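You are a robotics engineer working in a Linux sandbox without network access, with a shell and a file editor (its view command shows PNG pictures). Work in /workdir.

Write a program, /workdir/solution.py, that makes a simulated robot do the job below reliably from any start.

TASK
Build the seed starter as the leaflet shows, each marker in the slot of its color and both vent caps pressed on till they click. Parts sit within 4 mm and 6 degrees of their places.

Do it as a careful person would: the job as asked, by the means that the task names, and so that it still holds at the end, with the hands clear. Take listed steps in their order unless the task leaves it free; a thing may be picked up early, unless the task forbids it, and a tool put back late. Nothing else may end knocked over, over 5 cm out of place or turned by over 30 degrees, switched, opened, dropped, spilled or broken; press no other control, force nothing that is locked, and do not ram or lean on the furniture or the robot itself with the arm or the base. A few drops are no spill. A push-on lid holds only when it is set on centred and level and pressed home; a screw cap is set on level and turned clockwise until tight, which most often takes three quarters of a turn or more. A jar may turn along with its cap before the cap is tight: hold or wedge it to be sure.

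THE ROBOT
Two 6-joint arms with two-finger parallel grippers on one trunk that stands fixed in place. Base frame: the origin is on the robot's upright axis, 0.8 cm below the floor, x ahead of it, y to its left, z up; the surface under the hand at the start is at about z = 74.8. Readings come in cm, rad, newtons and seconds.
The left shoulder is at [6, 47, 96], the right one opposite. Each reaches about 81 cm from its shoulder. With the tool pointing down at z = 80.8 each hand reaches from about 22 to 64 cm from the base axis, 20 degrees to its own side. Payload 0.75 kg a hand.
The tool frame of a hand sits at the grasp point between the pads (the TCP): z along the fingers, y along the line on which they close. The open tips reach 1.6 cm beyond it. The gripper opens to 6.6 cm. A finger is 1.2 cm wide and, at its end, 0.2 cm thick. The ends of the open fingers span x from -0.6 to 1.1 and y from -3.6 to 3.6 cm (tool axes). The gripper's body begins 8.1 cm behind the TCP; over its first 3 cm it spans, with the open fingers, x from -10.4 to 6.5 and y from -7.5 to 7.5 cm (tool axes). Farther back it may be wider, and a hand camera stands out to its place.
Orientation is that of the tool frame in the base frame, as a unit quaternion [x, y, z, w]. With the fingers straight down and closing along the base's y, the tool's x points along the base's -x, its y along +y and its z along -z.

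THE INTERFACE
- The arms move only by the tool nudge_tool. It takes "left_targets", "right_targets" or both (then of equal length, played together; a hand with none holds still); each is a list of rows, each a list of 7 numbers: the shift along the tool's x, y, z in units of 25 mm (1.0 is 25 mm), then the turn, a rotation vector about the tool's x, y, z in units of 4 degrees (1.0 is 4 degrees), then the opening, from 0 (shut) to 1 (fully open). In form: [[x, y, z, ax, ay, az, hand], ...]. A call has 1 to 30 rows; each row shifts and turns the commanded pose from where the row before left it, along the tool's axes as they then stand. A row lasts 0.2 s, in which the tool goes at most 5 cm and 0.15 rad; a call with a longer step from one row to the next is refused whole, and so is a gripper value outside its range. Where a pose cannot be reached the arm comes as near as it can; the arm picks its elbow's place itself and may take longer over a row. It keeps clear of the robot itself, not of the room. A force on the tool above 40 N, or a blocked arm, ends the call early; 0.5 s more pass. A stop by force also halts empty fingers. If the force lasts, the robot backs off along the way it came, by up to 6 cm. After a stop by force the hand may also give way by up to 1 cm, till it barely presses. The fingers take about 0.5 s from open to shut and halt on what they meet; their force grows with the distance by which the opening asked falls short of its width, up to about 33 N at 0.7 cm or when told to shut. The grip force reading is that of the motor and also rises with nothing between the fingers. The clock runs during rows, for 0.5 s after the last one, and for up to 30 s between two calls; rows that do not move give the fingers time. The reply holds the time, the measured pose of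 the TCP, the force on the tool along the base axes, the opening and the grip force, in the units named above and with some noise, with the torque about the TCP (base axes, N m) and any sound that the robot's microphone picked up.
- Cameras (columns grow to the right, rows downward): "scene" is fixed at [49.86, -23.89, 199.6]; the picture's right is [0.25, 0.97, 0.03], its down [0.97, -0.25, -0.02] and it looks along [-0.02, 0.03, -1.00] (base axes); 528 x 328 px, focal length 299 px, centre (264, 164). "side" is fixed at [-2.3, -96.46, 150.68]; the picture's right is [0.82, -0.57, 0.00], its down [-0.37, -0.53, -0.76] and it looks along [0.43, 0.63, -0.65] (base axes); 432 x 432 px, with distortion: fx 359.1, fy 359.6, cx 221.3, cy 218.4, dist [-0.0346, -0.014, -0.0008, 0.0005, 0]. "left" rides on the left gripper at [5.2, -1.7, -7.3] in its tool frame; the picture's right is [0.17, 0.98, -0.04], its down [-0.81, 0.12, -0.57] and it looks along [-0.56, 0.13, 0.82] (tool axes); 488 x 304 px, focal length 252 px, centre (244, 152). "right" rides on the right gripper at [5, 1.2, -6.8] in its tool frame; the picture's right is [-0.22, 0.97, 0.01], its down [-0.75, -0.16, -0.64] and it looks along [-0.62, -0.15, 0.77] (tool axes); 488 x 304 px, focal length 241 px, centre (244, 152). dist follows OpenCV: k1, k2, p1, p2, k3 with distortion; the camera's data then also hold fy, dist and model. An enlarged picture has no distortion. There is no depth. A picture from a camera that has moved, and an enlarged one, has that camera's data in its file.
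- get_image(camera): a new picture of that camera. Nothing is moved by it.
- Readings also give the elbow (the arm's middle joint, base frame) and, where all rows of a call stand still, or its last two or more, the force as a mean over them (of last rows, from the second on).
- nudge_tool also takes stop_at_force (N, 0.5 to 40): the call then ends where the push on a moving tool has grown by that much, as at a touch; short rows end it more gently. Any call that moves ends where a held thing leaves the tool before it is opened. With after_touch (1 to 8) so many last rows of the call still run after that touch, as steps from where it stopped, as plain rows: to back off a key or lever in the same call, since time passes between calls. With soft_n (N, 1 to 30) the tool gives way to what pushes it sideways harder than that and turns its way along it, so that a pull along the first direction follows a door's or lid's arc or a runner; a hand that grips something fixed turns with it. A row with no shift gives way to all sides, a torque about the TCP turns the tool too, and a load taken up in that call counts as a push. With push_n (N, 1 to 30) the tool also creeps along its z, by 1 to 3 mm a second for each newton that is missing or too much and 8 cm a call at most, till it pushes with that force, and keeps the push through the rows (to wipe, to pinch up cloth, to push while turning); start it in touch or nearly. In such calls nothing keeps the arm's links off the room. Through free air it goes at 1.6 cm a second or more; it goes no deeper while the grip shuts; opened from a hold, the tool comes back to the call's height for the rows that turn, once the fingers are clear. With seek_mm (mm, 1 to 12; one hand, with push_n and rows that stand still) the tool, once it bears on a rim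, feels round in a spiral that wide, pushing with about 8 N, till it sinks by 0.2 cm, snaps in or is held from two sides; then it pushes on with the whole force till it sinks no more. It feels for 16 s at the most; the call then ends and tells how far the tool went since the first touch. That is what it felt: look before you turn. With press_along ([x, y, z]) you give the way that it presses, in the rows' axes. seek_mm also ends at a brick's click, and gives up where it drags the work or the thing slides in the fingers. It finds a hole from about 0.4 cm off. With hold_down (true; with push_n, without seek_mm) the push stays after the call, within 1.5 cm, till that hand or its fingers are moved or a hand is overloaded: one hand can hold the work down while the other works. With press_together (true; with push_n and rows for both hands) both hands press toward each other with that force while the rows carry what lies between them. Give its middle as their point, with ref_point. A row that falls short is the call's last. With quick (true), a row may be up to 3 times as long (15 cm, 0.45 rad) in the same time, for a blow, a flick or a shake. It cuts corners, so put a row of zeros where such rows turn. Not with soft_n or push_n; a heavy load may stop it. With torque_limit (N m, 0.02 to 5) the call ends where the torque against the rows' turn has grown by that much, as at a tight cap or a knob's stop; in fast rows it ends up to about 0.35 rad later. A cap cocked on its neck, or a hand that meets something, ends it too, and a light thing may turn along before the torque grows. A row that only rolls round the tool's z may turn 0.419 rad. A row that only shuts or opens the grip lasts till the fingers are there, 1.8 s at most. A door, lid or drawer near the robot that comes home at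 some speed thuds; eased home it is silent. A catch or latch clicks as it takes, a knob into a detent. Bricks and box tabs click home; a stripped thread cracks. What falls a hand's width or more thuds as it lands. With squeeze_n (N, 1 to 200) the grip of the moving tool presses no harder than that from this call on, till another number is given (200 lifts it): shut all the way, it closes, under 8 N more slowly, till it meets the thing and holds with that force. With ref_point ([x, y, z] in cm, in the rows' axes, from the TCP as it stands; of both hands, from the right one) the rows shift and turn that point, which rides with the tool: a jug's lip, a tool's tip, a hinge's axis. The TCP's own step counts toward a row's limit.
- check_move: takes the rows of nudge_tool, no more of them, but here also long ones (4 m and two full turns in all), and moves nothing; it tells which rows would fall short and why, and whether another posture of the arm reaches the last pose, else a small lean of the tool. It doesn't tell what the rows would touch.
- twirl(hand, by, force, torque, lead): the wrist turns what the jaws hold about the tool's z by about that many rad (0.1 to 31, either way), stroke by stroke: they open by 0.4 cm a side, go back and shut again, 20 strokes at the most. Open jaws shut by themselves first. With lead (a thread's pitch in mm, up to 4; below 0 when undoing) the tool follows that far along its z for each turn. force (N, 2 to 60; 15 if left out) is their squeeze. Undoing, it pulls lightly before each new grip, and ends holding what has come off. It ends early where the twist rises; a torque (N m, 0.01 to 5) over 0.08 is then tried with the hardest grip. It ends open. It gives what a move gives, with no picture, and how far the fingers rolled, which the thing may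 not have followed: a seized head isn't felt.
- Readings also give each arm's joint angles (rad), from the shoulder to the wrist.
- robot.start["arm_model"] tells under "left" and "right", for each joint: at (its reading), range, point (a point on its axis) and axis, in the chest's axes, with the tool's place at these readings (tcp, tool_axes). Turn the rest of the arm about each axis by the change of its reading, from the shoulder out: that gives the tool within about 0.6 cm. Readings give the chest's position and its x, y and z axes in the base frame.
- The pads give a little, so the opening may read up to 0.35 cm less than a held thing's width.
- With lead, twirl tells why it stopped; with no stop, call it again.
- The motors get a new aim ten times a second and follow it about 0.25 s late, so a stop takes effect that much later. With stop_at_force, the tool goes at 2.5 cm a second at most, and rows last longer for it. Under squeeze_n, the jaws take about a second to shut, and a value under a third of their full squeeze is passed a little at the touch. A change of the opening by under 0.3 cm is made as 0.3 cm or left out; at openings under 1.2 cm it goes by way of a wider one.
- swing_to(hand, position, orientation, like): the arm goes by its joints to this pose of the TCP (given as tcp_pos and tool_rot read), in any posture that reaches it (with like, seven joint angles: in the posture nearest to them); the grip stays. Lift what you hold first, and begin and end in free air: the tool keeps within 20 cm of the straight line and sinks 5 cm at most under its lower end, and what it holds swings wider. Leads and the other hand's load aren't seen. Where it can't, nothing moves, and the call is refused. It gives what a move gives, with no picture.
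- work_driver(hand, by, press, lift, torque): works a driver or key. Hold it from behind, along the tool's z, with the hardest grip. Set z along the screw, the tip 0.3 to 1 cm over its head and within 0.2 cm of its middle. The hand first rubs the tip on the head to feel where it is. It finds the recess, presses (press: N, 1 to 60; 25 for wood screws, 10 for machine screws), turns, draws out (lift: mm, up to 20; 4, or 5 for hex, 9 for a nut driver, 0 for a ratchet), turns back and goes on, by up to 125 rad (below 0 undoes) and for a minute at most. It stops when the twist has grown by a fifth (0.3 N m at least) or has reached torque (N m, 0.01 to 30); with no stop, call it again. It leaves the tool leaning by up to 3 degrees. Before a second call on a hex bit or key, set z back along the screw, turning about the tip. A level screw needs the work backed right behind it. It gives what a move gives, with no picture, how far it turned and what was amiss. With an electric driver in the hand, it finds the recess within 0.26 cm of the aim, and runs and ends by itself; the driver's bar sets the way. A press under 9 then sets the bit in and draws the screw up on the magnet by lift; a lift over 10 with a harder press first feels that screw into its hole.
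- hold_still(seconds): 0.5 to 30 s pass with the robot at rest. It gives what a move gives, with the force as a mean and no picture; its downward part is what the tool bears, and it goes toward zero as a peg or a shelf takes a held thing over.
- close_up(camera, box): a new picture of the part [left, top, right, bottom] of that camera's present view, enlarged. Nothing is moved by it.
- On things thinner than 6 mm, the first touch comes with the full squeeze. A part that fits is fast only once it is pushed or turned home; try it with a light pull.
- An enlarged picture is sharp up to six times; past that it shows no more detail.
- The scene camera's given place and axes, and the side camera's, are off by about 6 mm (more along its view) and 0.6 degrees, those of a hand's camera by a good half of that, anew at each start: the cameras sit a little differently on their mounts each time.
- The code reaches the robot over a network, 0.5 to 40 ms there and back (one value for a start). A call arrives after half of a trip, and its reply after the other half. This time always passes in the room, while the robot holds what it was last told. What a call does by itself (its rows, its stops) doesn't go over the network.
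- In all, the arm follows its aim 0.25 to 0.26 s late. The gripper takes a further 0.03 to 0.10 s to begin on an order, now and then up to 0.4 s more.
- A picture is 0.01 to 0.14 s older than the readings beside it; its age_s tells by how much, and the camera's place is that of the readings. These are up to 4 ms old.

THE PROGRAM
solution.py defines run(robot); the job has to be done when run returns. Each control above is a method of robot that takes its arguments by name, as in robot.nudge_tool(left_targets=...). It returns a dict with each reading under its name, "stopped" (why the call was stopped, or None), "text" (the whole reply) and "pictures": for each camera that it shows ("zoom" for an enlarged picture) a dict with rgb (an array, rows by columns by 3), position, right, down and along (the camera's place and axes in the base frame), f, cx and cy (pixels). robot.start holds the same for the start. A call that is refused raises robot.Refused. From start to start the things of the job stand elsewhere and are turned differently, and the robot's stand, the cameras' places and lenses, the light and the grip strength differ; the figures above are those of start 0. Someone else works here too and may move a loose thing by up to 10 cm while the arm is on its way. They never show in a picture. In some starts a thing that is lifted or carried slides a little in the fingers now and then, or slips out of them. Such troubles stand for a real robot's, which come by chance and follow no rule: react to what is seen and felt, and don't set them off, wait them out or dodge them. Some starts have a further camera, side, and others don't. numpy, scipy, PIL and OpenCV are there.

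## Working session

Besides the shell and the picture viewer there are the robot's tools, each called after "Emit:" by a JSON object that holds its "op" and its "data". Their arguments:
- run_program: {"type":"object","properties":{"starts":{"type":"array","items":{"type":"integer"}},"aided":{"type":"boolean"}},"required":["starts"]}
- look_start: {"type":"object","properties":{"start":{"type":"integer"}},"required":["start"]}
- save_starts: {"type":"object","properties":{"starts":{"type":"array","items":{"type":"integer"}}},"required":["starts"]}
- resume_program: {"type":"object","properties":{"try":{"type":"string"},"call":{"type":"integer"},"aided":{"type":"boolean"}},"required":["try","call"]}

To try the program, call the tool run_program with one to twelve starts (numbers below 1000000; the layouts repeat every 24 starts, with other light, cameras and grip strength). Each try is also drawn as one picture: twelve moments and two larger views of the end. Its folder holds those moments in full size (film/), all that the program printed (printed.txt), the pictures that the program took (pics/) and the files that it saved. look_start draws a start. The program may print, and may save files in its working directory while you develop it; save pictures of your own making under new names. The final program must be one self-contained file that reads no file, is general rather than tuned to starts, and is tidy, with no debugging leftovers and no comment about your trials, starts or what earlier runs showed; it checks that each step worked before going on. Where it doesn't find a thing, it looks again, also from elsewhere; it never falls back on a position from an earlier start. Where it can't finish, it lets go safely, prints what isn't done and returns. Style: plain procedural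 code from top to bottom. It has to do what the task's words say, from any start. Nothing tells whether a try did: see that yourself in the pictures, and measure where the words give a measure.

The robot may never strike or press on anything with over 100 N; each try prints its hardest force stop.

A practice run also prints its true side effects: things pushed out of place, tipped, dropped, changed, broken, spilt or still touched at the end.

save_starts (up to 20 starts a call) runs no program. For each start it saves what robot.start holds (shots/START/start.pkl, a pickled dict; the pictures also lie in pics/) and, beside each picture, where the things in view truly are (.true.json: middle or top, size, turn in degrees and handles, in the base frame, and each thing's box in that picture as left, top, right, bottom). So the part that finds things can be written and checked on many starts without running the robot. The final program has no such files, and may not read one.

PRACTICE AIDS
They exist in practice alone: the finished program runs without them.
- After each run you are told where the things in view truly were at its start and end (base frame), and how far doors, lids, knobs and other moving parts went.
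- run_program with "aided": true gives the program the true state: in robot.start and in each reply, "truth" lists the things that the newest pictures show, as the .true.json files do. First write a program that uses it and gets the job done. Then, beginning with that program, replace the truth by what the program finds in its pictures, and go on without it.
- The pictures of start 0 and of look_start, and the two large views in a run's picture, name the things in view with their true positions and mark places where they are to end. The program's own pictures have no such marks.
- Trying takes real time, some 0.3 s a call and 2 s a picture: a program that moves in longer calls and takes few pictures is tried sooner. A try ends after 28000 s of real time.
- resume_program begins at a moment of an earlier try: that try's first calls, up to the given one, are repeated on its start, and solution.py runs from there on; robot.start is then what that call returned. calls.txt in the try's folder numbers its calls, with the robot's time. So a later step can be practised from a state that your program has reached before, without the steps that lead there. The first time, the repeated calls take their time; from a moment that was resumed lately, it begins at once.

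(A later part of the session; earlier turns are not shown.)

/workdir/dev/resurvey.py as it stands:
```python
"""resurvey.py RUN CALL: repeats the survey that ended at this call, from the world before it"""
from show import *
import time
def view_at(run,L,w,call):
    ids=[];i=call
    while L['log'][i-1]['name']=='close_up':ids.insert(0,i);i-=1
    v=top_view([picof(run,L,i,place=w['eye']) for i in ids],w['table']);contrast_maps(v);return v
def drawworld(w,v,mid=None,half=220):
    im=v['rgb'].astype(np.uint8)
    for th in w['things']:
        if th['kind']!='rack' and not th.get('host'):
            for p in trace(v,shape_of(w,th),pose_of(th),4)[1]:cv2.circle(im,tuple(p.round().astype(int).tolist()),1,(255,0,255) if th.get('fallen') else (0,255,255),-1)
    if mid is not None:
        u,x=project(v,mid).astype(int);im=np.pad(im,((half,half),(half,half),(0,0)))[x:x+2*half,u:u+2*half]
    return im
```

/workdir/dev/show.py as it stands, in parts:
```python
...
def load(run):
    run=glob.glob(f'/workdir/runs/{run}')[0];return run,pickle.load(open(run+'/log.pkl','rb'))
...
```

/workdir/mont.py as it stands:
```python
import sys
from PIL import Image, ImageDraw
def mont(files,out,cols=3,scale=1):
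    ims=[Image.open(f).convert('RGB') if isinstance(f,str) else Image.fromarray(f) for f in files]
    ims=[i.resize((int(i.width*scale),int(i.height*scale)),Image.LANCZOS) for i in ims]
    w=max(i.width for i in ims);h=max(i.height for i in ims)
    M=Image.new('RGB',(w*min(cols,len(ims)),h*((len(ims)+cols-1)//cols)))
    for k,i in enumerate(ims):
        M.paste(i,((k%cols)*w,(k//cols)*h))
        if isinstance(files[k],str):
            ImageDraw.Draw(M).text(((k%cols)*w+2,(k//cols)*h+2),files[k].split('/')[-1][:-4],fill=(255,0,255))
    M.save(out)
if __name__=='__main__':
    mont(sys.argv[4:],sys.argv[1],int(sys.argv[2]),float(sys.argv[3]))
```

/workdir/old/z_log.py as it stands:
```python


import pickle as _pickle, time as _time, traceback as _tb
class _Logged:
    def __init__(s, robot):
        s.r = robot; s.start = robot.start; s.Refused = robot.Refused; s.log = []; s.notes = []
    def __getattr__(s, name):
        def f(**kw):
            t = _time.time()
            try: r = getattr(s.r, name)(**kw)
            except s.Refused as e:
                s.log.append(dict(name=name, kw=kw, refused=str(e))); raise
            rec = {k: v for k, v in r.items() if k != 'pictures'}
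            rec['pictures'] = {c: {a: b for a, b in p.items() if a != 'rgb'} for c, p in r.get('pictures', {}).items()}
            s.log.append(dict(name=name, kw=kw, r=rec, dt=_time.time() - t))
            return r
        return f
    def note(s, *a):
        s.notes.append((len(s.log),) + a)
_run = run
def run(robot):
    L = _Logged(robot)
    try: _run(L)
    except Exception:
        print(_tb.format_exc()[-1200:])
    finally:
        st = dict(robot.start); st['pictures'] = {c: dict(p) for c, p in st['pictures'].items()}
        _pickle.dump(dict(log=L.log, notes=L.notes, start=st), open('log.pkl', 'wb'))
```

View /workdir/pics/a.png

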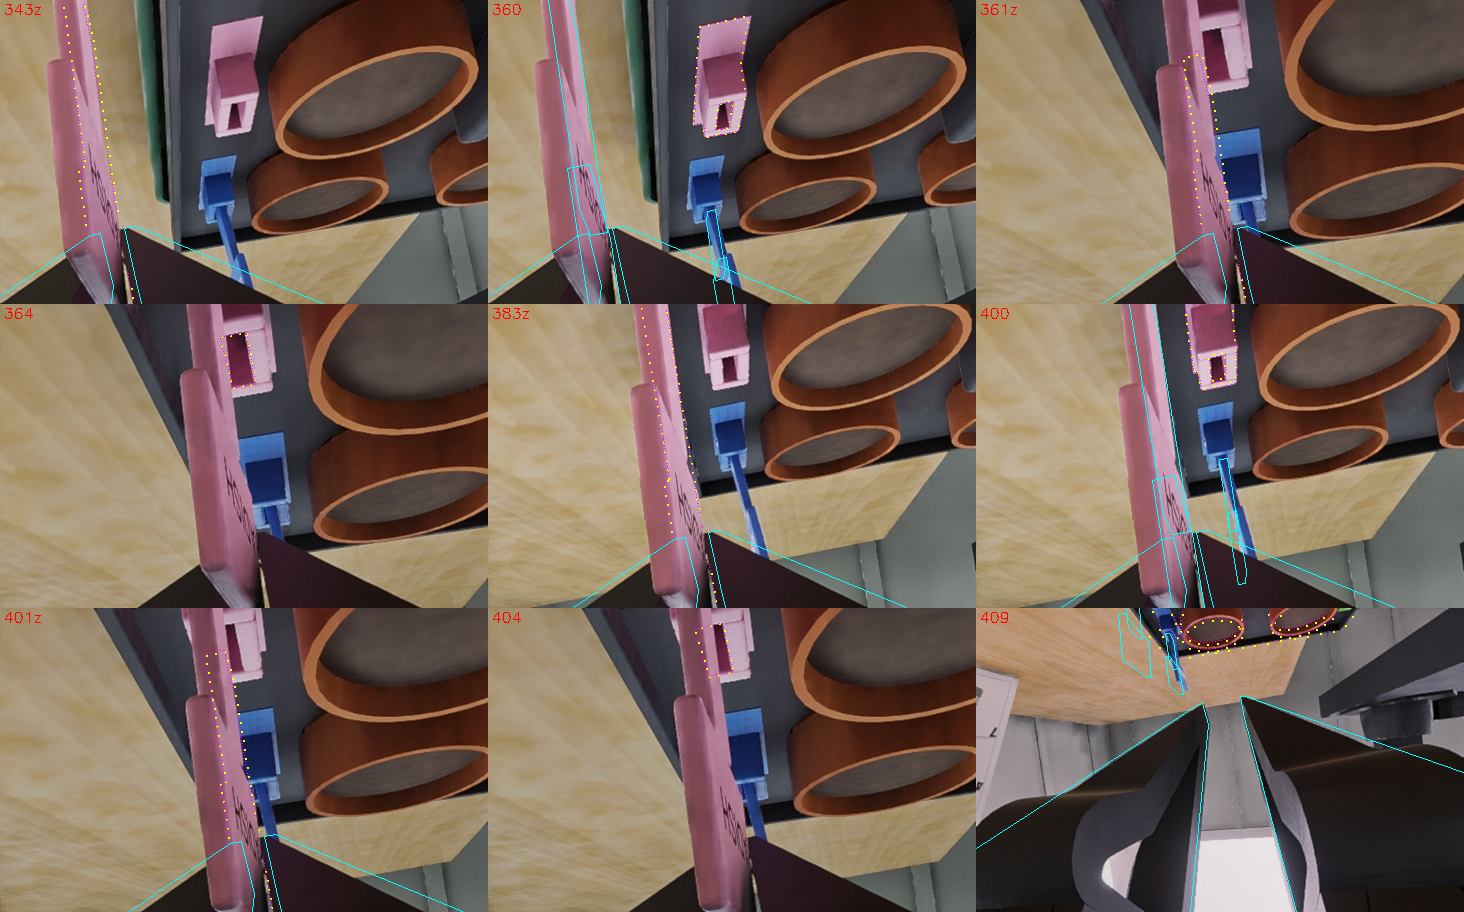

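```bash
cd /workdir && awk '$1>=523 && $1<=532' runs/034_start55/trace.txt | cut -c1-160; cat src/z_log.py | head -70; python3 - <<'E'
import pickle
L=pickle.load(open('/workdir/runs/034_start55/log.pkl','rb'))
for i in range(522,534): print(i+1,L['log'][i].get('name'), list(L['log'][i].keys()))
E
```

```text
523     fit#268 confirm 0.96 23 [-0.02 0.01 -0.13] [0.1 0.1 2.1]
523     fit#269 confirm 0.96 23 [-0.02 0.01 -0.12] [0.1 0.1 2.1]
523     fit#270 confirm 0.92 22 [-0.01 -0.02 -0.13] [4.2 -0.1 2.2]
523     fit#271 confirm 0.88 21 [-0.02 0.1 -0.13] [-3.3 0.3 2.]
523     fit#272 spot_host 0.93 13 [-0.39 -0.1 0.05] [-0.1 -0.2 1.4]
523    confirm 1.00 [0.27 -0.17 -0.18] 0.04
523  place ok
523 PICK pink right [43. -32.] lean 0.38 w 0.30 to 4
529  picked width 0.17
531     fit#285 SLID 0.54 22 [-1.65 -0.11 0.31] [-1. 20.8 -0.2]


import pickle as _pickle, time as _time, traceback as _tb, sys as _sys
np.set_printoptions(precision=2, suppress=True, linewidth=200)
_G = {}
class _Logged:
    def __init__(s, robot):
        s.r = robot; s.start = dict(robot.start, **_G.get('start', {})); s.Refused = robot.Refused; s.log = []; s.notes = []; s.fits = []; s.lines = []; s.worlds = []
    def __getattr__(s, name):
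        def f(**kw):
            t = _time.time()
            try: r = getattr(s.r, name)(**kw)
            except s.Refused as e:
                s.log.append(dict(name=name, kw=kw, refused=str(e))); _say('REFUSED', e); raise
            rec = {k: v for k, v in r.items() if k != 'pictures'}
            rec['pictures'] = {c: {a: b for a, b in p.items() if a != 'rgb'} for c, p in r.get('pictures', {}).items()}
            s.log.append(dict(name=name, kw=kw, r=rec, dt=_time.time() - t))
            for p in r.get('pictures', {}).values(): p['id'] = len(s.log)
            if name == 'nudge_tool':
                odd = [l for l in r['text'].split('\n') if not l.startswith(('clock', 'left_', 'right_', 'chest', 'left joints', 'right joints', 'stops so'))]
                if odd: _say('  TEXT', ' | '.join(odd).replace('tool went since the first touch', '').replace('stopped in row ', 'stop ').replace(' and bears again, or is held from two sides', '')[:200])
            return r
        return f
def _say(*a):
    L = _G['L']; L.lines.append('%d %s' % (len(L.log), ' '.join(('%.2f' % x) if isinstance(x, (float, np.floating)) else ' '.join(str(x).split()).replace('[ ', '[').replace(' ]', ']') if isinstance(x, np.ndarray) else str(x) for x in a)))
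def _wrap(name):
    def deco(g):
        if name in globals():
            f = globals()[name]
            globals()[name] = lambda *a, **k: g(f, *a, **k)
    return deco
@_wrap('make_picture')
def _(f, data): return dict(f(data), id=data.get('id'))
@_wrap('locate')
def _(f, pictures, shape, T, *a, **k):
    r = f(pictures, shape, T, *a, **k)
    if pictures[0].get('id'):
        who = _sys._getframe(2).f_code.co_name; L = _G['L']
        L.fits.append(dict(who=who, at=len(L.log), pics=[dict(id=p['id'], place=p['place'], screens=list(p['screens'])) for p in pictures], shape=shape, T=T, a=a, k=k, r=r))
        d = twist(inv(T) @ r['pose'])
        if who not in ('inspect_load', '<genexpr>'): _say('    fit#%d' % (len(L.fits) - 1), who, r['share'], r['count'], d[:3], np.degrees(d[3:]).round(1))
    return r
@_wrap('inspect_load')
def _(f, world, arm, *a):
    h = arm['hold']; n = len(_G['L'].fits); r = f(world, arm, *a); d = twist(inv(h) @ arm['hold']); F = _G['L'].fits
    k = min(range(n, len(F)), key=lambda k: abs(F[k]['r']['pose'] - tool_at(arm) @ arm['hold']).sum())
    _say('    fit#%d' % k, 'load' if k == n else 'SLID', F[k]['r']['share'], F[k]['r']['count'], d[:3], np.degrees(d[3:]).round(1)); return r
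def _snap(world):
    w = {k: v for k, v in world.items() if k not in ('robot', 'scene', 'room', 'top')}
    w['arms'] = [{k: v for k, v in a.items() if k not in ('robot', 'view')} for a in world['arms']]; w['eye'] = world['scene']['place']
    _G['L'].worlds.append((len(_G['L'].log), _pickle.dumps(w)))
def _name(t): return t.get('colour', t['kind'])
@_wrap('survey')
def _(f, world, *a):
    old = {id(t): (t, pose_of(t)[:3, 3].copy()) for t in world['things']}
    f(world, *a); _snap(world)
    new = [_name(t) + '(%.0f,%.0f%s)' % (*pose_of(t)[:2, 3], ' lying' * int(tilt_of(pose_of(t)) > .5)) for t in world['things'] if not any(_name(o) == _name(t) and size(p - pose_of(t)[:3, 3]) < .7 for o, p in old.values())]
    _say('SURVEY', len(world['things']), *(new if old else []), *['%s z%.1f t%.2f' % (_name(t), t['pose'][2, 3] - world['table'], tilt_of(t['pose'])) for t in world['things'] if t.get('fallen')])
@_wrap('least_squares')
def _(f, *a, **k):
    r = f(*a, **k); _G['ls'] = r; return r
@_wrap('get_bearings')
def _(f, world):
    _G['world'] = world
    r = f(world); n = len(world['errors'])
    _say('CAL table', world['table'], 'scale %.4f' % world['scale'], 'prior', size(world['errors']), 'tool', world['errors'][13:16], world['errors'][32:35], 'res', size(_G['ls'].fun[n:].reshape(-1, 6)).round().astype(int))
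    return r
@_wrap('pick')
def _(f, world, plan):
    t = plan['thing']; _snap(world)
523 get_image ['name', 'kw', 'r', 'dt']
524 nudge_tool ['name', 'kw', 'r', 'dt', 'aim', 'q']
525 get_image ['name', 'kw', 'r', 'dt']
526 nudge_tool ['name', 'kw', 'r', 'dt', 'aim', 'q']
527 get_image ['name', 'kw', 'r', 'dt']
528 nudge_tool ['name', 'kw', 'r', 'dt', 'aim', 'q']
529 nudge_tool ['name', 'kw', 'r', 'dt', 'aim', 'q']
530 nudge_tool ['name', 'kw', 'r', 'dt', 'aim', 'q']
531 get_image ['name', 'kw', 'r', 'dt']
532 nudge_tool ['name', 'kw', 'r', 'dt', 'aim', 'q']
533 get_image ['name', 'kw', 'r', 'dt']
534 close_up ['name', 'kw', 'r', 'dt']
```

```bash
cd /workdir && python3 dev/show.py 034_55 p525 p527 p531 285 289 307; sed -n 70,100p src/z_log.py
```

```text
    t = plan['thing']; _snap(world)
    _say('PICK', _name(t), plan['arm']['side'], pose_of(t)[:2, 3].round(), 'lean', np.pi - tilt_of(plan['grip']), 'w', plan['width'], 'to', plan.get('number'))
    r = f(world, plan); _say(' picked' if r else ' PICK FAILED', 'width', plan['arm']['width']); return r
_DROPS = {}
@_wrap('send')
def _(f, arm, aims, **k):
    t = arm['load']
    if t and _DROPS.get(t['kind']) and len(aims) > 11 and _sys._getframe(3).f_code.co_name == 'cross_over' and not t.get('was') and arm['width'] > .4:
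        t['was'] = 1
        if _DROPS[t['kind']].pop(0):
            n = int(np.random.default_rng().integers(5, len(aims) - 4)); f(arm, aims[:n]); _say('DROP', t['kind'], (tool_at(arm) @ arm['hold'])[:3, 3].round())
            arm['opening'] = min(6.6, arm['gauge'] + 1); f(arm, aims[n:n + 3]); arm['opening'] = 0; f(arm, [arm['aim']] * 4); return False
    r = f(arm, aims, **k); _G['L'].log[-1].update(aim=aims[-1], q=arm['q']); return r
for _n in ('place', 'set_down', 'slide', 'press_home'):
    @_wrap(_n)
    def _(f, *a, _n=_n):
        r = f(*a); _say(' ' + _n, 'ok' if r else 'FAILED'); return r
_run = run
def run(robot):
    L = _G['L'] = _Logged(robot); t0 = _time.time()
    try:
        _run(L)
        w = _G['world']; look_down(w, w['arms'][0], pose_of(all_of(w, 'reservoir')[0])[:3, 3] + 8 * UP)
    except Exception:
        _say(_tb.format_exc()[-900:]); print(_tb.format_exc()[-500:])
    finally:
        _say('END real %.0f cpu %.0f' % (_time.time() - t0, _time.process_time()))
        if 'world' in _G: _snap(_G['world'])
        st = dict(L.start); st['pictures'] = {c: dict(p) for c, p in st['pictures'].items()}
        _pickle.dump(dict(log=L.log, notes=L.notes, fits=L.fits, worlds=L.worlds, start=st), open('log.pkl', 'wb'))
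        open('trace.txt', 'w').write('\n'.join(L.lines) + '\n')
```

View /workdir/pics/a.png

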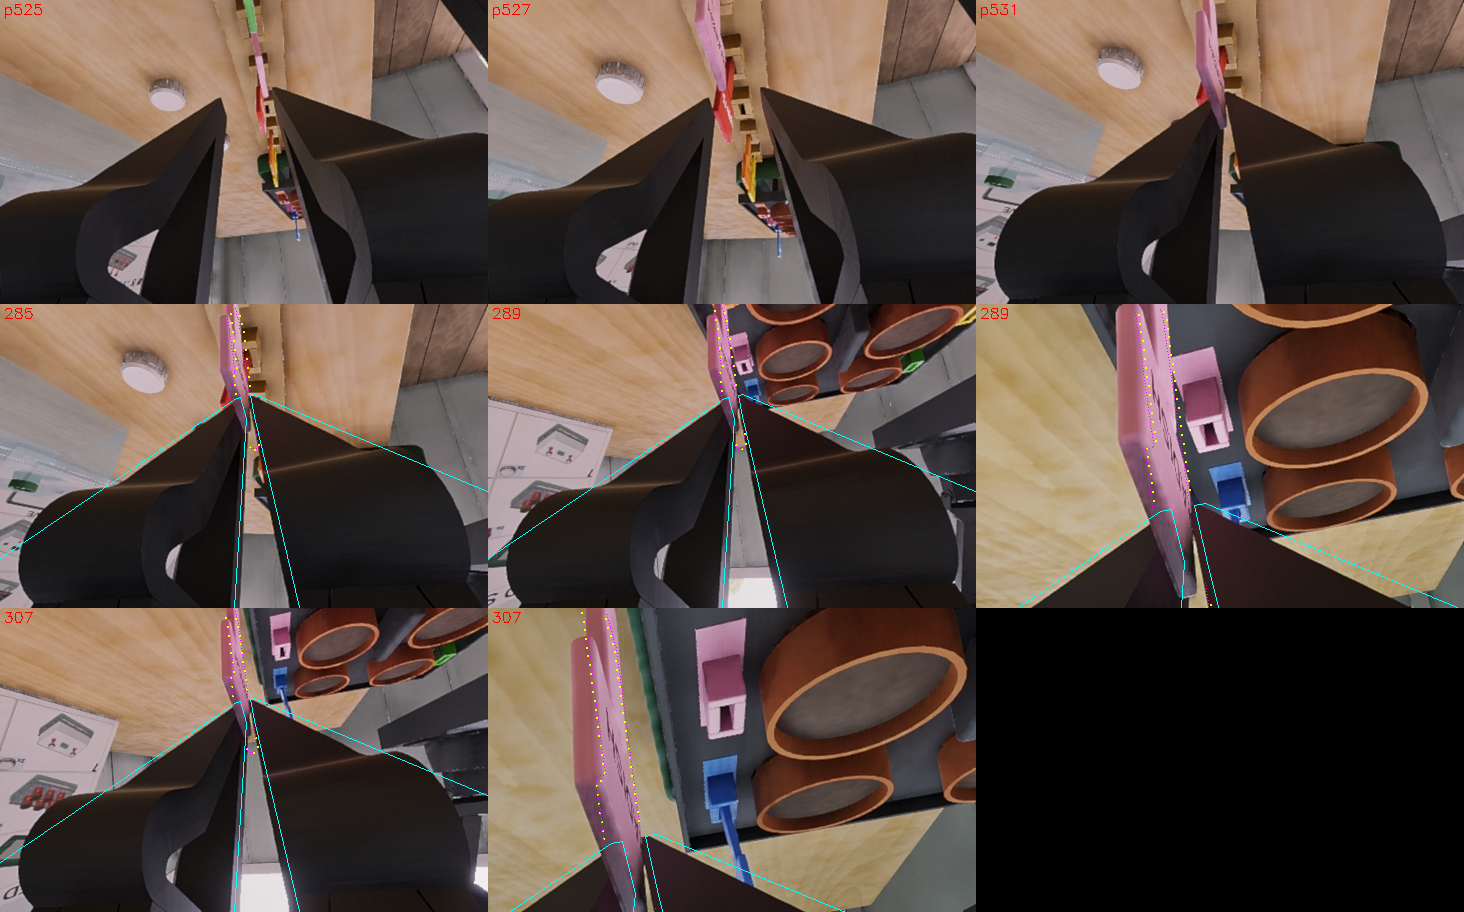

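```bash
cd /workdir && ls dev | tr '\n' ' '; cat dev/dims.py; cat dev/replan.py; ls runs | tail -30 | tr '\n' ' '
```

```text
M.pkl V.pkl an1.py an10.py an11.py an12.py an2.py an3.py an4.py an5.py an6.py an7.py an8.py an9.py base0.py cal_005_start0.pkl cal_005_start3.pkl cal_005_start7.pkl conf.py dims.py ed.py errs.pkl exp2.py exp3.py exp4.py exp5.py exp6.py exp7.py exp8.py exp_cal.py far.py fit0.py j1.py j10.py j2.py j3.py j4.py j5.py j6.py j7.py j8.py j9.py jt.py jt2.py k1.py k2.py kin0.py m2.py m3.py m_finger.py m_parts.py mos.py mspot.py mtest.py mtest2.py mtest3.py p1.py p2.py p3.py p4.py pp rack.py replan.py resurvey.py s1.py s2.py s3.py s4.py show.py slips.py sv24.pkl sv25.pkl sv26.pkl sv27.pkl sv28.pkl sv29.pkl sv30.pkl sv31.pkl sv32.pkl sv33.pkl sv34.pkl sv35.pkl sv36.pkl sv37.pkl sv38.pkl sv39.pkl sv40.pkl sv41.pkl sv42.pkl sv43.pkl sv44.pkl sv45.pkl sv46.pkl sv47.pkl tr.py tv24.pkl tv25.pkl tv26.pkl tv27.pkl tv28.pkl tv29.pkl tv30.pkl tv31.pkl tv32.pkl tv33.pkl tv34.pkl tv35.pkl tv36.pkl tv37.pkl tv38.pkl tv39.pkl tv40.pkl tv41.pkl tv42.pkl tv43.pkl tv44.pkl tv45.pkl tv46.pkl tv47.pkl vis0.py import os;os.environ['OMP_NUM_THREADS']=os.environ['OPENBLAS_NUM_THREADS']='1'
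import sys,glob,json,pickle;sys.path[:0]=['/workdir/dev','/workdir']
for _f in sorted(glob.glob('/workdir/src/[a-y]_*.py')): exec(compile(open(_f).read(),_f,'exec'))
from PIL import Image
from mont import mont
np.set_printoptions(precision=3,suppress=True,linewidth=170)
def loadpic(f):
    d=json.load(open(f[:-3]+'json'));d['rgb']=np.array(Image.open(f).convert('RGB'));return make_picture(d)
def scaled(shape,s): return [dict(p,corners=p['corners']*s) for p in shape]
def draw(pic,items,k=1):
    im=cv2.resize(pic['rgb'].astype(np.uint8),None,fx=k,fy=k,interpolation=cv2.INTER_CUBIC)
    for shape,T in items:
        for p in trace(pic,shape,T,4/k)[1]:
            u,v=((p+.5)*k-.5).round().astype(int);im[v,u]=(255,0,255)
    return im
def refine(build,g,free,views,s,slack=(2,2,2,.1,.1,.1),rounds=(8,5,3,2),sig=.3,anchor=None):
    """views: list of [pictures, T, scale?]"""
    g=dict(g);g0=np.array([g[k] for k in free])
    for reach in rounds:
        obs=[]
        for v in views:
            sv=v[2] if len(v)>2 else s
            shape=scaled(build(g),sv);r=fit(v[0],shape,v[1],slack,(reach,),guess=anchor);v[1]=r['pose'];o=[]
            for pic in v[0]:
                P,px,n,pc=trace(pic,shape,v[1])
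                if not len(P):continue
                gap,fall=find_edges(pic,shape,px,n,pc,reach+1);ok=fall>.07;e=px+gap[:,None]*n
                o+=[(pic,i,e[ok&(pc==i)]) for i in set(pc[ok])]
            obs.append(o)
        def res(v,o,gg,d):
            shape=scaled(build(gg),v[2] if len(v)>2 else s) if not isinstance(gg,list) else gg
            return np.concatenate([outside(silhouette(pic,v[1]@pose(d[:3],d[3:]),shape[i]['corners']),e) for pic,i,e in o])
        Js=[]
        for v,o in zip(views,obs):
            sh=scaled(build(g),v[2] if len(v)>2 else s)
            r0=res(v,o,sh,np.zeros(6))
            Js.append((r0,np.array([(res(v,o,dict(g,**{k:g[k]+.003}),np.zeros(6))-r0)/.003 for k in free]).T,np.array([(res(v,o,sh,1e-3*e)-r0)/1e-3 for e in np.eye(6)]).T))
        n=len(free);N=n+6*len(views);x=np.zeros(N)
        for it in range(6):
            A=np.diag(np.r_[np.full(n,sig**-2),np.tile(np.array(slack,float)**-2,len(views))]);b=np.zeros(N);b[:n]=(g0-[g[k] for k in free])/sig**2;allr=[]
            if anchor is not None:b[n:]=np.concatenate([twist(inv(v[1])@anchor)/np.array(slack)**2 for v in views])
            for j,(r0,Jg,Jp) in enumerate(Js):
                ix=np.r_[:n,n+6*j:n+6*j+6];J=np.c_[Jg,Jp];r=r0+J@x[ix];w=1/(1+(r/max(.6,reach/2))**2);allr.append(r)
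                A[np.ix_(ix,ix)]+=J.T@(J*w[:,None]);b[ix]-=J.T@(w*r0)
            x=np.linalg.solve(A,b)
        for k,d in zip(free,x):g[k]+=d
        for j,v in enumerate(views):v[1]=v[1]@pose(x[n+6*j:][:3],x[n+6*j:][3:6])
    sd=np.sqrt(np.diag(np.linalg.inv(A)))
    print(' '.join('%s=%.3f(%.0f)'%(k,g[k],1000*e) for k,e in zip(free,sd)),'| med',np.round([np.median(abs(r)) for r in allr],2)[:12])
    return g
def P(n,run='012_start0'): return loadpic(glob.glob(f'/workdir/runs/{run}/pics/{n:03d}_*.png')[0])
from resurvey import *
from p2 import why
import dims
def state(name,call):
    run,L=load(name.replace('_','_start'))
    ns=[k for k,(n,_) in enumerate(L['worlds']) if n==call];w=worldof(L,ns[0])
    c=call
    while not(L['log'][c-1]['name']=='close_up' and L['log'][c-3]['name']=='close_up' and L['log'][c-2]['name']=='close_up'):c-=1
    v=view_at(run,L,w,c)
    w['leaflet']=find_leaflet(w,v,v['table']&uncovered(w,v));map_room(w,w['leaflet'])
    w['top']=widened(paint(np.zeros(MAP_CELLS,np.uint8),w['corners'],1),.6)
    return w,v
030_start1 030_start10 030_start11 030_start2 030_start6 030_start8 031_start11 031_start14 031_start16 031_start18 031_start19 031_start2 031_start3 031_start4 031_start5 031_start6 031_start7 031_start9 032_start11 032_start18 032_start19 032_start3 032_start4 032_start5 034_start52 034_start53 034_start55 034_start57 034_start62 034_start67 
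```

```bash
cd /workdir && cat src/e_plan.py src/f_travel.py
```

```text
# ---------------------------------------------------------------- planning grips and paths

# For each kind of part, in the leaflet's order: what takes it, where, at what height, and how deep it goes in.
SEATS = {
    "leg": ("reservoir", SOCKETS, 0.3, 1.5), "deck": ("reservoir", [(0, 0)], 4.35, 1.2),
    "pot": ("deck", HOLES, -3.87, 4.37), "marker": ("deck", SLOTS, 0.5, 1.18),
    "dome": ("deck", [(0, 0)], 0.5, 0.6), "cap": ("dome", RINGS, 7.25, 0.8),
}
APPROACH = {kind: (5.6 if kind == "dome" else seat[3]) + 2 for kind, seat in SEATS.items()}
# A pot is held so far down that it has to be let go a little above its seat.
DROP = {"pot": 1.0}
PINCH = np.array([0.3, 0.0, 0.9])
HOVER = pose(-4.5 * UP)
KNUCKLES = np.array([(0, 2.3, -9), (0, -2.3, -9)])
RELAY_COST = 2.0
MAP_CORNER, MAP_CELLS, CELL = np.array([-30.0, -100.0]), (650, 950), 0.2
HAND_BODY = np.array([(x, y, -7.9) for x in (-1.9, 0, 1.9) for y in np.linspace(-7.5, 7.5, 9)]
                     + [(x, y, -9.6) for x in (-10.5, -8.5, -6.5, -4) for y in (-2.3, 0, 2.3)]
                     + [(x, y, z) for x in (4, 6.2) for y in (-2.5, 0, 2.5) for z in (-6.8, -9)]
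                     + [(x, y, z) for x in (-2.6, 0, 2.6) for y in (-5, -2.5, 0, 2.5, 5) for z in (-5.5,)]
                     + [(x, y, z) for x in (-3, 3) for y in (-3, 3) for z in (-14, -20)])


# Where the pads pinch a part to lift it or to slide it, the turn of the hand, the width between the pads, a drawback.
CROSSWISE, BY_THE_TIPS = np.pi / 2, 1.5
HOLDS = {
    "leg": [((0, 0, 3.25), 0, 1.4, 0), ((0, 0, 3.65), 0, 1.4, BY_THE_TIPS), ((0, 0, 4.6), 0, 0.84, 5)],
    "pot": [((0, 0, 4.6), 0, 4.9, 0), ((0, 0, 5.4), 0, 5.0, 0.7), ((0, 0, 5.75), 0, 5.0, BY_THE_TIPS)],
    "cap": [((0, 0, 1.0), 0, 3.1, 0), ((0, 0, 0.95), 0, 3.1, BY_THE_TIPS)],
    "marker": [((0, 0, 4.6), 0, 0.3, 0)],
    "deck": [((0, 0, 1.55), 0, 0.8, 0), ((0, 0, 1.55), CROSSWISE, 5.0, 0.6)],
    "dome": [((0, 0, 8.3), 0, 1.5, 0), ((0, 0, 8.3), CROSSWISE, 4.3, 0.5)],
}
TOW_HOLDS = {
    "reservoir": [((x, 9.1, 1.9), 0, 0.6, abs(x) / 25) for x in (-9, -4.5, 0, 4.5, 9)]
    + [((12.6, y, 1.9), CROSSWISE, 0.6, abs(y) / 25) for y in (-6.5, 0, 6.5)],
    "deck": HOLDS["deck"] + [((x, y, 1.55), yaw, width, 0.3) for x, y in SLOTS[:3] for yaw, width in ((0, 1.0), (CROSSWISE, 1.9))],
    "dome": HOLDS["dome"] + [((*RINGS[0], 8.2), yaw, 2.2, 0.6) for yaw in np.arange(0, 6.2, 0.52)],
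}


def pose_of(thing):
    return pose_of(thing["host"]) @ thing["seat"] if thing.get("host") else thing["pose"]


def put(thing, T):
    """Note where a thing is; whatever it is built into goes with it."""
    if thing.get("host"):
        put(thing["host"], T @ inv(thing["seat"]))
    else:
        thing["pose"] = T


def all_of(world, *kinds):
    return [thing for thing in world["things"] if thing["kind"] in kinds]


def loose(world, *kinds):
    return [thing for thing in all_of(world, *kinds) if not thing.get("host")]


def host_for(world, kind):
    return all_of(world, SEATS[kind][0])[0]


def seat_poses(world, kind):
    _, places, height, _ = SEATS[kind]
    return [sized(world, flat(x, y, height)) for x, y in places]


def open_seats(world, kind):
    filled = [thing["number"] for thing in all_of(world, kind) if thing.get("host")]
    return [number for number in range(len(SEATS[kind][1])) if number not in filled]


def is_lying(thing):
    return tilt_of(pose_of(thing)) > 0.8


def suits(thing, number):
    return thing["kind"] != "marker" or thing["colour"] == COLOURS[number]


def symmetries(kind):
    return swivel(np.arange(24) * np.pi / 12 if kind in ("leg", "pot", "cap") else np.array([0, np.pi]))


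def grips_for(world, thing, sliding=False):
    """Ways to hold a part. Each lists tool poses in the part's frame that are alike by the part's symmetry."""
    kind, lying = thing["kind"], is_lying(thing)
    leans = np.arange(-5, 11 if sliding else 7) if kind in LARGE else np.arange(-7, 14) if lying else np.r_[-6:7, 7:9.1:0.5]
    best_view = {"leg": 0.3, "marker": 0.2, "cap": 0.2}.get(kind, 0.1)
    grips = []
    for (point, yaw, width, drawback), lean in itertools.product((TOW_HOLDS if sliding else HOLDS)[kind], leans / 8):
        grip = hand_pose(np.multiply(point, world["scale"]), yaw, lean) @ pose(-PINCH - 0.4 * (drawback >= BY_THE_TIPS) * UP)
        blind = kind in ("leg", "marker") and lean < 0
        slant = (2.5 if sliding or kind in AMOUNTS else 6) * (lean - best_view) ** 2
        grips.append({"poses": symmetries(kind) @ grip, "width": width * world["scale"], "cost": drawback + blind + min(slant, 5)})
    return grips


def map_cells(points):
    return ((points[..., :2] - MAP_CORNER) / CELL).round().astype(np.int32).clip(0, np.array(MAP_CELLS, np.int32) - 1)


def map_value(grid, points):
    cells = map_cells(points)
    return grid[cells[..., 0], cells[..., 1]]


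def paint(grid, corners, value):
    return cv2.fillConvexPoly(grid, cv2.convexHull(map_cells(corners)[:, ::-1].copy()), float(value))


def widened(grid, reach):
    return cv2.dilate(grid, cv2.getStructuringElement(cv2.MORPH_ELLIPSE, (2 * round(reach / CELL) + 1,) * 2))


def lumps_of(world, thing):
    return [carry(pose_of(thing), lump * world["scale"]) for lump in LUMPS[thing["kind"]]]


def footprint(world):
    return np.vstack([lump for thing in world["things"] for lump in lumps_of(world, thing)])


def map_room(world, leaflet):
    """Heights of what is fixed. The hands stay near the robot and the part of the table on which things have stood."""
    corners = np.vstack([world["corners"], footprint(world)])
    trunk = block(20, 59, [83.5], x=-5)
    room = paint(np.full(MAP_CELLS, world["table"], np.float32), trunk, 83.5)
    if leaflet is not None:
        a, b, c, _ = cv2.boxPoints(cv2.minAreaRect(np.float32(leaflet[:, :2])))
        back = max([unit(b - a), unit(a - b), unit(c - b), unit(b - c)], key=lambda way: way[0])
        depth = (np.moveaxis(np.indices(MAP_CELLS), 0, -1) * CELL + MAP_CORNER) @ back - (leaflet[:, :2] @ back).min()
        sheet = paint(np.zeros(MAP_CELLS, np.uint8), np.vstack([leaflet[:, :2], leaflet[:, :2] + 25 * back]), 1)
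        room += np.float32(sheet * np.clip(1.2 * depth, 0, 25))
    open_air = paint(np.ones(MAP_CELLS, np.uint8), np.vstack([corners, trunk]), 0)
    room[cv2.distanceTransform(open_air, cv2.DIST_L2, 3) * CELL > 10] = 130
    world["room"] = room


def height_maps(world, without=None):
    """Heights of everything, widened a little for the fingers, and more and more for the hand."""
    heights = np.zeros(MAP_CELLS, np.float32)
    lumps = [lump for thing in world["things"] if thing is not without for lump in lumps_of(world, thing)]
    for lump in sorted(lumps, key=lambda lump: lump[:, 2].max()):
        paint(heights, lump, lump[:, 2].max())
    return [widened(np.maximum(heights, world["room"]), reach) for reach in (0.2, 0.7, 1.4)]


def headroom(heights, poses, points):
    points = carry_all(poses, points)
    return (points[..., 2] - map_value(heights, points)).min(-1)


def finger_points(opening):
    shares = np.array([0, 0.12, 0.25, 0.4, 0.6, 0.8, 1])[:, None, None]
    return np.vstack([((1 - shares) * part["corners"][:4] + shares * part["corners"][4:]).reshape(-1, 3) for part in finger_shape(opening)])


def trunk_room(poses):
    """How far the hand is above the margin that the robot keeps around its trunk."""
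    knuckles = carry_all(poses, KNUCKLES)
    return np.where(knuckles[..., 0] < 22.6, knuckles[..., 2] - 92, np.inf).min(-1)


def shortfall(arm, poses):
    """How far an arm stays from tool poses that it cannot take."""
    return apart(poses, tool_at(arm, np.clip(angles_for(arm, poses, LOWEST[2]), LOWEST, HIGHEST))) + np.clip(-trunk_room(poses), 0, None)


def strain(arm, poses):
    """How awkward tool poses are for an arm; endless where it cannot take them."""
    q = angles_for(arm, poses)
    room = np.minimum(q - LOWEST, HIGHEST - q)
    cost = 6 * (np.clip(0.35 - room, 0, None) ** 2).sum(-1) + 0.05 * q[..., 3] ** 2 + 0.02 * q[..., 5] ** 2 + 1.5 * burden(q)[..., 3] ** 2
    return np.where((room.min(-1) < 0) | (trunk_room(poses) < 0), np.inf, cost)


def failed_near(arm, poses, radius):
    """Whether something went wrong before at about these tool poses."""
    return np.any([apart(T, poses) < radius for T in arm["failures"][-6:]], axis=0)


def hand_cost(arm, maps, poses, opening, lift):
    """Cost of working at these tool poses with the jaws so far open, and of lifting from them."""
    cost = np.maximum.reduce([strain(arm, poses), strain(arm, poses @ HOVER), strain(arm, raised(poses, lift))])
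    cost += 8 * poses[..., 2, 1] ** 2
    able = np.isfinite(cost)
    if able.any():
        fingers = finger_points(min(opening, FULL_OPENING))
        clear = (headroom(maps[0], poses[able], fingers) > 0.05) & (headroom(maps[2], poses[able], HAND_BODY) > 0.5)
        tight = (headroom(maps[1], poses[able], fingers) < 0.05) * 0.5 + (headroom(maps[2], poses[able], fingers) < 0.05) * 0.15
        cost[able] += np.where(clear, tight, np.inf) + 0.6 * failed_near(arm, poses[able], 4)
    return cost


def cost_table(world, maps, grips, places, slack, lift):
    """Costs by place, arm, grip and pose of that grip."""
    return np.stack([np.stack([hand_cost(arm, maps, np.array(places)[:, None] @ grip["poses"], grip["width"] + slack, lift)
                               + grip["cost"] / 2 for grip in grips], 1) for arm in world["arms"]], 1)


def best_transfer(world, thing, grips, start, end, place):
    """The cheapest arm and grip for taking a thing to a place, given the cost tables of both ends."""
    total = start.min(-1) + end.min(-1)
    a, g = np.unravel_index(total.argmin(), total.shape)
    return {"cost": total[a, g], "thing": thing, "arm": world["arms"][a], "grip": grips[g]["poses"][start[a, g].argmin()],
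            "width": grips[g]["width"], "place": place}


def free_spots(world, thing, maps):
    """Poses in which a thing can rest on the table with room around it: standing, and lying if it lies now."""
    kind, spots = thing["kind"], []
    vacant = (maps[2] < world["table"] + 0.2) & (world["top"] > 0)
    for rest in RESTS[kind] if is_lying(thing) else [np.eye(4)]:
        half = abs(carry(rest, LUMPS[kind][0])).max(0) * world["scale"] + 0.8 * (kind not in LARGE)
        x, y, yaw = np.meshgrid(np.arange(20, 70, 2.5), np.arange(-70, 60, 2.5), np.arange(0, 6.2, 0.52) if np.ptp(half[:2]) > 0.5 else 0)
        feet = flat(x.ravel(), y.ravel(), world["table"], yaw.ravel())
        under = carry_all(feet, np.array([(u, v, 0) for u in np.linspace(-1, 1, 13) for v in np.linspace(-1, 1, 9)]) * half)
        spots += list(feet[map_value(vacant, under).all(-1)] @ sized(world, rest))
    return np.reshape(spots, (-1, 4, 4))


def plan_relay(world, thing, place, coming=()):
    """Plan to set a small thing on a free spot from which some arm can take it to the place, past the things to come."""
    maps, grips = height_maps(world, thing), grips_for(world, thing)
    later = height_maps(dict(world, things=[*world["things"], *coming]), thing)
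    spots = free_spots(world, thing, later)
    if not len(spots):
        return None
    way = size((spots - pose_of(thing))[:, :2, 3]) + size((spots - place)[:, :2, 3])
    nearest = np.argsort(way + 25 * tilt_of(spots))[:400]
    start = cost_table(world, maps, grips, [pose_of(thing)], 1.8, 3)[0]
    end = cost_table(world, maps, grips, [place], 0.8, APPROACH[thing["kind"]])[0].min(-1)
    between = cost_table(world, later, grips, spots[nearest], 1.8, 3)
    total = 0.6 * (start.min(-1) + between.min(-1)).min((1, 2)) + (end + between.min(-1)).min((1, 2)) + way[nearest] / 60
    plan = best_transfer(world, thing, grips, start, between[total.argmin()], spots[nearest[total.argmin()]])
    return dict(plan, cost=total.min()) if np.isfinite(total.min()) else None


def plan_slide(world, thing, cost_at):
    """Plan to slide a large part to where cost_at is low, and name the small things in the way. None if it had better stay."""
    half = np.vstack(LUMPS[thing["kind"]]).max(0)[:2] * world["scale"]
    x, y, yaw = np.meshgrid(np.r_[-16:5, -0.5, 0.5] * 1.5, np.r_[-12:13, -0.5, 0.5] * 1.5, np.r_[-7:8, -0.5, 0.5] * 0.2)
    moves = np.c_[x.ravel(), y.ravel(), yaw.ravel()]
    ways = np.r_[thing["pose"][:2, 3], yaw_of(thing["pose"])] + np.linspace(0, 1, 9)[:, None] * moves[:, None]
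    ways = flat(ways[..., 0], ways[..., 1], world["table"], ways[..., 2])
    jutting = sum(~map_value(world["top"], carry_all(ways[:, -1], block(*half - inset, [0]))).all(-1) for inset in (1.5, 2.5, 3.5, 4.2))
    able = ~moves.any(1) | (jutting < 4)
    ways, cost = ways[able], (size(moves * [1, 1, 15]) / 25 + moves.any(1) * 2 + jutting)[able]
    others, backward, blocks = [other for other in loose(world, *LUMPS) if other is not thing], inv(ways), []
    for other in others:
        beyond = abs(carry_all(backward, lumps_of(world, other)[0])[..., :2]) - half + 1
        gaps = size(beyond.clip(0)).min(-1) - 1
        blocks.append(gaps.min(1) < min(1.3 if other["kind"] in AMOUNTS else 0.8, gaps[0, 0] - 0.1))
        cost += np.where(blocks[-1], RELAY_COST if other["kind"] in AMOUNTS and can_take(world, other) else np.inf, 0)
    able = np.isfinite(cost)
    cost[able] += cost_at(ways[able, -1])
    grips = grips_for(world, thing, sliding=True)
    for index in np.argsort(cost)[:min(able.sum(), 100)]:
        if np.allclose(ways[index, 0], ways[index, -1]):
            break
        staying = [other for other, blocked in zip(others, blocks) if not blocked[index]]
        table = cost_table(world, height_maps(dict(world, things=staying)), grips, ways[index], 1.8, 1).max(0)
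        a, g, k = np.unravel_index(table.argmin(), table.shape)
        if table.min() < 2.5:
            return {"thing": thing, "arm": world["arms"][a], "grip": grips[g]["poses"][k], "width": grips[g]["width"],
                    "way": ways[index], "blocking": [other for other, blocked in zip(others, blocks) if blocked[index]]}
    return None


def can_take(world, thing, coming=()):
    maps = height_maps(dict(world, things=[*world["things"], *coming]), thing)
    return cost_table(world, maps, grips_for(world, thing), [pose_of(thing)], 1.8, 3).min() < (2.5 if coming else np.inf)


def seating_costs(world, kind, grips, places):
    """How awkward it would be to set a part at these places, by arm and grip, with nothing in the way."""
    costs = np.zeros(places.shape[:-2] + (2, len(grips)))
    for (a, arm), (g, grip) in itertools.product(enumerate(world["arms"]), enumerate(grips)):
        if kind in AMOUNTS:
            x, y, z = np.moveaxis(places[..., None, :3, 3], -1, 0)
            poses = flat(x, y, z, np.arctan2(y - arm["shoulder"][1], x - arm["shoulder"][0])) @ grip["poses"][0]
        else:
            poses = places[..., None, :, :] @ grip["poses"]
        costs[..., a, g] = np.maximum(strain(arm, poses), strain(arm, raised(poses, APPROACH[kind]))).min(-1) + grip["cost"] / 2
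    return costs


def building_cost(world, sites):
    """How hard the rest of the job would be with the reservoir at each of these sites."""
    total, frames = np.zeros(len(sites)), {"reservoir": sites}
    for kind, (host, *_) in SEATS.items():
        seats, things = frames[host][:, None] @ seat_poses(world, kind), [thing for thing in loose(world, kind) if not is_lying(thing)]
        frames[kind], costs = seats[:, 0], np.zeros((len(sites), len(things), seats.shape[1]))
        if not things:
            continue
        grips = grips_for(world, things[0])
        ends = seating_costs(world, kind, grips, flat(1, 0, 0) @ seats)
        for row, thing in enumerate(things):
            start = cost_table(world, height_maps(world, thing), grips, [thing["pose"]], 1.8, 3)[0].min(-1)
            nearest = np.argmin([size(arm["shoulder"] - thing["pose"][:3, 3]) for arm in world["arms"]])
            detour = 2 * (ends[:, :, nearest].min(2) + RELAY_COST) if kind in LARGE else 2 * ends.min((2, 3)) + RELAY_COST
            costs[:, row] = np.minimum((ends + start).min((2, 3)), np.inf if kind == "marker" else detour).clip(0, 40)
            costs[:, row, [not suits(thing, number) for number in range(seats.shape[1])]] = 99
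        total += [table[linear_sum_assignment(table)].sum() for table in costs]
    return total


def clear_for(world, slide, site):
    """Plan to move a small thing that is in the way of a slide, or that the finished build would put out of reach. Else the slide."""
    track = [dict(slide["thing"], pose=T) for T in slide["way"]] if slide else []
    for thing in loose(world, *AMOUNTS):
        build = {"kind": "dome" if thing["kind"] == "cap" else "deck", "pose": raised(site, 5.5 * world["scale"])}
        blocking = slide and any(thing is other for other in slide["blocking"])
        if blocking or not can_take(world, thing, [build]):
            relay = plan_relay(world, thing, raised(site, 8), track + [build])
            if relay:
                return relay
    return None if slide and slide["blocking"] else slide


def plan_site(world):
    """Plan the next move that brings the reservoir and the parts within good reach. None when they are."""
    reservoir = all_of(world, "reservoir")[0]
    slide = plan_slide(world, reservoir, lambda sites: building_cost(world, sites))
    return clear_for(world, slide, slide["way"][-1] if slide else reservoir["pose"])


def plan_transfers(world, thing):
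    """The best plan for taking a thing straight to each of the open seats of its kind."""
    kind, maps, grips = thing["kind"], height_maps(world, thing), grips_for(world, thing)
    numbers = open_seats(world, kind)
    places = [raised(pose_of(host_for(world, kind)) @ seat_poses(world, kind)[number], DROP.get(kind, 0)) for number in numbers]
    start = cost_table(world, maps, grips, [thing["pose"]], 1.8, 3)[0]
    ends = cost_table(world, maps, grips, places, 0.8, APPROACH[kind])
    return [dict(best_transfer(world, thing, grips, start, end, place), number=number) for number, end, place in zip(numbers, ends, places)]


def plan_detour(world, direct):
    """A first move that makes an awkward transfer easier, or None."""
    thing, place = direct["thing"], direct["place"]
    if thing["kind"] in LARGE and thing["pose"][2, 3] < world["table"] + 0.8:
        maps, grips = height_maps(world, thing), grips_for(world, thing)
        end = cost_table(world, maps, grips, [place], 0.8, APPROACH[thing["kind"]])[0].min(-1)
        slide = plan_slide(world, thing, lambda poses: (cost_table(world, maps, grips, poses, 1.8, 3).min(-1) + end).min((1, 2)).clip(0, 40))
        return slide and clear_for(world, slide, all_of(world, "reservoir")[0]["pose"])
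    relay = thing["kind"] != "marker" and plan_relay(world, thing, place)
    return relay if relay and relay["cost"] + RELAY_COST < direct["cost"] else None


def plan_next(world, kind):
    """Plan the next move toward filling the open seats for this kind of part. What is left on the build comes first."""
    things = loose(world, kind)
    plans = [plan_transfers(world, thing) for thing in [thing for thing in things if thing["pose"][2, 3] > world["table"] + 3.5 or thing.get("fallen")] or things]
    costs = [[min(plan["cost"], 2 * RELAY_COST) if suits(plan["thing"], plan["number"]) else 99 for plan in row] for row in plans]
    matched = [plans[row][column] for row, column in zip(*linear_sum_assignment(costs)) if costs[row][column] < 99] if plans else []
    for plan in sorted(matched, key=lambda plan: (plan["cost"] < 1.5 * RELAY_COST and plan["arm"]["parked"], -plan["cost"])):
        detour = plan["cost"] > 1.5 * RELAY_COST and plan_detour(world, plan)
        if detour or np.isfinite(plan["cost"]):
            return detour or plan
    return None


# ---------------------------------------------------------------- getting about


def hand_points(world, arm):
    """The outer points of a hand and of what it holds, in the tool's frame."""
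    points = [HAND_BODY, finger_points(jaw_width(arm)), finger_points(max(jaw_width(arm), arm["opening"]))]
    if arm["load"]:
        points += [carry(arm["hold"], lump * world["scale"] * [share, share, 1])
                   for lump in LUMPS[arm["load"]["kind"]] for share in (1, 0.75, 0.5, 0.25)]
    return np.vstack(points)


def cross_over(world, arm, goal):
    """Rise, swing across above everything and come down at the goal, keeping a load low and over the table."""
    heights, points = height_maps(world)[2], hand_points(world, arm)
    arc = tool_at(arm, np.linspace(arm["q"], angles_for(arm, goal, LOWEST[2]), 50))
    inward = (arm["shoulder"] - arc[:, :3, 3]) * [1, 1, 0] * np.sin(np.linspace(0, np.pi, len(arc)))[:, None]
    ways = []
    for tuck in (0, 0.07, 0.15, 0.25, 0.35, -0.1, -0.25, -0.5):
        way = arc.copy()
        way[:, :3, 3] += tuck * inward
        spare = np.minimum(headroom(heights, way, points), trunk_room(way))
        floor = min((way[:, 2, 3] - spare).max() + 2, world["table"] + 36)
        way[:, 2, 3] = np.maximum(way[:, 2, 3], floor)
        exposed = 1 - map_value(world["top"], way[:, :3, 3]).mean() if arm["load"] else 0
        ways.append((floor + 15 * abs(tuck) + 30 * exposed + 40 * np.isinf(strain(arm, way)).mean(), way))
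    way = min(ways, key=lambda option: option[0])[1]
    stride = 3 if arm["load"] else 4.2
    return follow(arm, paced(arm, line(arc[0], way[0]), stride) + paced(arm, way, stride) + paced(arm, line(way[-1], goal), 2.5))


def step_over(world, arm, goal):
    """Go straight to a goal that is about above or below the tool, else across."""
    tool = tool_at(arm)
    near = size((goal - tool)[:2, 3]) + 8 * size(turn_of(inv(tool) @ goal)) < 2.2
    return glide(arm, goal, stride=1.2) if near else cross_over(world, arm, goal)


def park(world, arm):
    """Fold an arm between the shoulders, where it hides nothing from the scene camera."""
    sign = np.sign(arm["shoulder"][1])
    for _ in range(2):
        if not arm["parked"]:
            arm["parked"] = cross_over(world, arm, hand_pose(arm["shoulder"] * [1, 1, 0] + [0, -25 * sign, 102], -sign * np.pi / 2))


def travel(world, arm, goal):
    for other in world["arms"]:
        if other is not arm:
            park(world, other)
    return cross_over(world, arm, goal)
```

```bash
cd /workdir && cat dev/mspot.py; echo ------; cat dev/mtest3.py; echo -----; cat dev/conf.py; df -h /workdir | tail -1
```

```text
from show import *
def cases(runs,who='spot',test=lambda f:f['shape'][0]['tone'] in COLOURS):
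    for run in sorted(glob.glob('/workdir/runs/'+runs)):
        if not os.path.exists(run+'/log.pkl'):continue
        run,L=load(os.path.basename(run))
        for k,f in enumerate(L['fits']):
            if f['who']==who and test(f):yield run,L,k,f
def crop(p,f,T1,label,half=50,k=2):
    im=paintfit(p,f['shape'],f['T'],T1,k);u,v=(project(p,carry(T1,np.vstack([q['corners'] for q in f['shape']]).mean(0)))*k).astype(int).clip(0,[900,600]);h=half*k
    im=np.pad(im,((h,h),(h,h),(0,0)))[v:v+2*h,u+h//3:u+2*h-h//3].copy()
    return cv2.putText(im,label,(1,12),0,.4,(0,0,255),1)
if __name__=='__main__':
    C=[(f['r']['share'],run[-12:].replace('_start','_')[-6:]+'#%d'%k,picsof(run,L,f)[0],f) for run,L,k,f in cases('03[12]*')]
    for c in C:
        for key in('hue','tones'):c[2].pop(key)
        c[2]['rgb']=c[2]['rgb'].astype(np.uint8)
    pickle.dump(C,open('/tmp/mspot.pkl','wb'))
    C.sort(key=lambda c:c[0]);sheet([crop(p,f,f['r']['pose'],n+' %.2f'%s) for s,n,p,f in C[:27]],9)
------
from mspot import *
def vivid(p,col,k):
    rgb=cv2.GaussianBlur(p['rgb'],(0,0),.7);t=np.float32(TONES[col][0])-np.median(rgb[:100:3,::3],(0,1));d=np.float32(unit(t-k*t.mean()))
    p['tones'][col]=rgb@d/100
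S={}
for run in sorted(glob.glob('/workdir/runs/03[12]*')):
    if not os.path.exists(run+'/log.pkl') or run.endswith('start5'):continue
    run,L=load(os.path.basename(run));last=None
    for n,f in enumerate(L['fits']):
        tones={q['tone'] for q in f['shape']}&set(COLOURS)
        if not tones or f['who']=='spot' and len(tones)==1 or (f['who'],f['at'])==last:continue
        last=f['who'],f['at']
        if len(tones)>1 and n%4:continue
        key=f['who']+str(len(f['pics']))+'-'+str(len(tones));row=[]
        for k in(None,1,.6):
            ps=picsof(run,L,f)
            if k:[vivid(p,c,k) for p in ps for c in tones]
            r=locate(ps,f['shape'],f['T'],*f['a'],**f['k']);r0=r if k is None else r0;row.append((r['share'],size((r['pose']-r0['pose'])[:3,3])))
        S.setdefault(key,[]).append(row)
for key,v in S.items():
    v=np.array(v);print(key,len(v),*[np.percentile(v[:,k,0],[0,5,25,50]).round(2) for k in range(3)],np.percentile(v[:,1:,1],[50,90],axis=0).T.round(2).tolist())
-----
from mspot import *
for run in sorted(glob.glob('/workdir/runs/03[12]*')):
    if not os.path.exists(run+'/log.pkl') or run.endswith('start5'):continue
    run,L=load(os.path.basename(run));last=None;o=[]
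    for n,f in enumerate(L['fits']):
        if f['who']!='<genexpr>' or f['at']==last or len(f['a'])!=2 or tuple(f['a'][0])[0]!=.3:continue
        last=f['at'];p=picsof(run,L,f)[0]
        old=max((g['r'] for g in L['fits'][n:n+4] if g['at']==last and g['who']==f['who']),key=merit)
        if f['shape'][0]['tone'] in COLOURS:
            r=locate_marker(p,f['shape'],f['T'],f['a'][0],.75);o.append('%s%.0f/%.0f'%(f['shape'][0]['tone'][0],100*old['share'],100*r['share'])+'(%.1f)'%size((r['pose']-old['pose'])[:3,3]))
        elif len(f['shape'])>5:
            r=max((locate([p],f['shape'],f['T'],f['a'][0],k) for k in(1.5,3)),key=merit);o.append('D%.0f/%.0f'%(100*old['share'],100*r['share'])+str(twist(inv(f['T'])@r['pose']).round(2).tolist())*int(old['share']<.6))
    print(run[-11:],*o)
/dev/vda        252G  5.3G   76G   7% /
```

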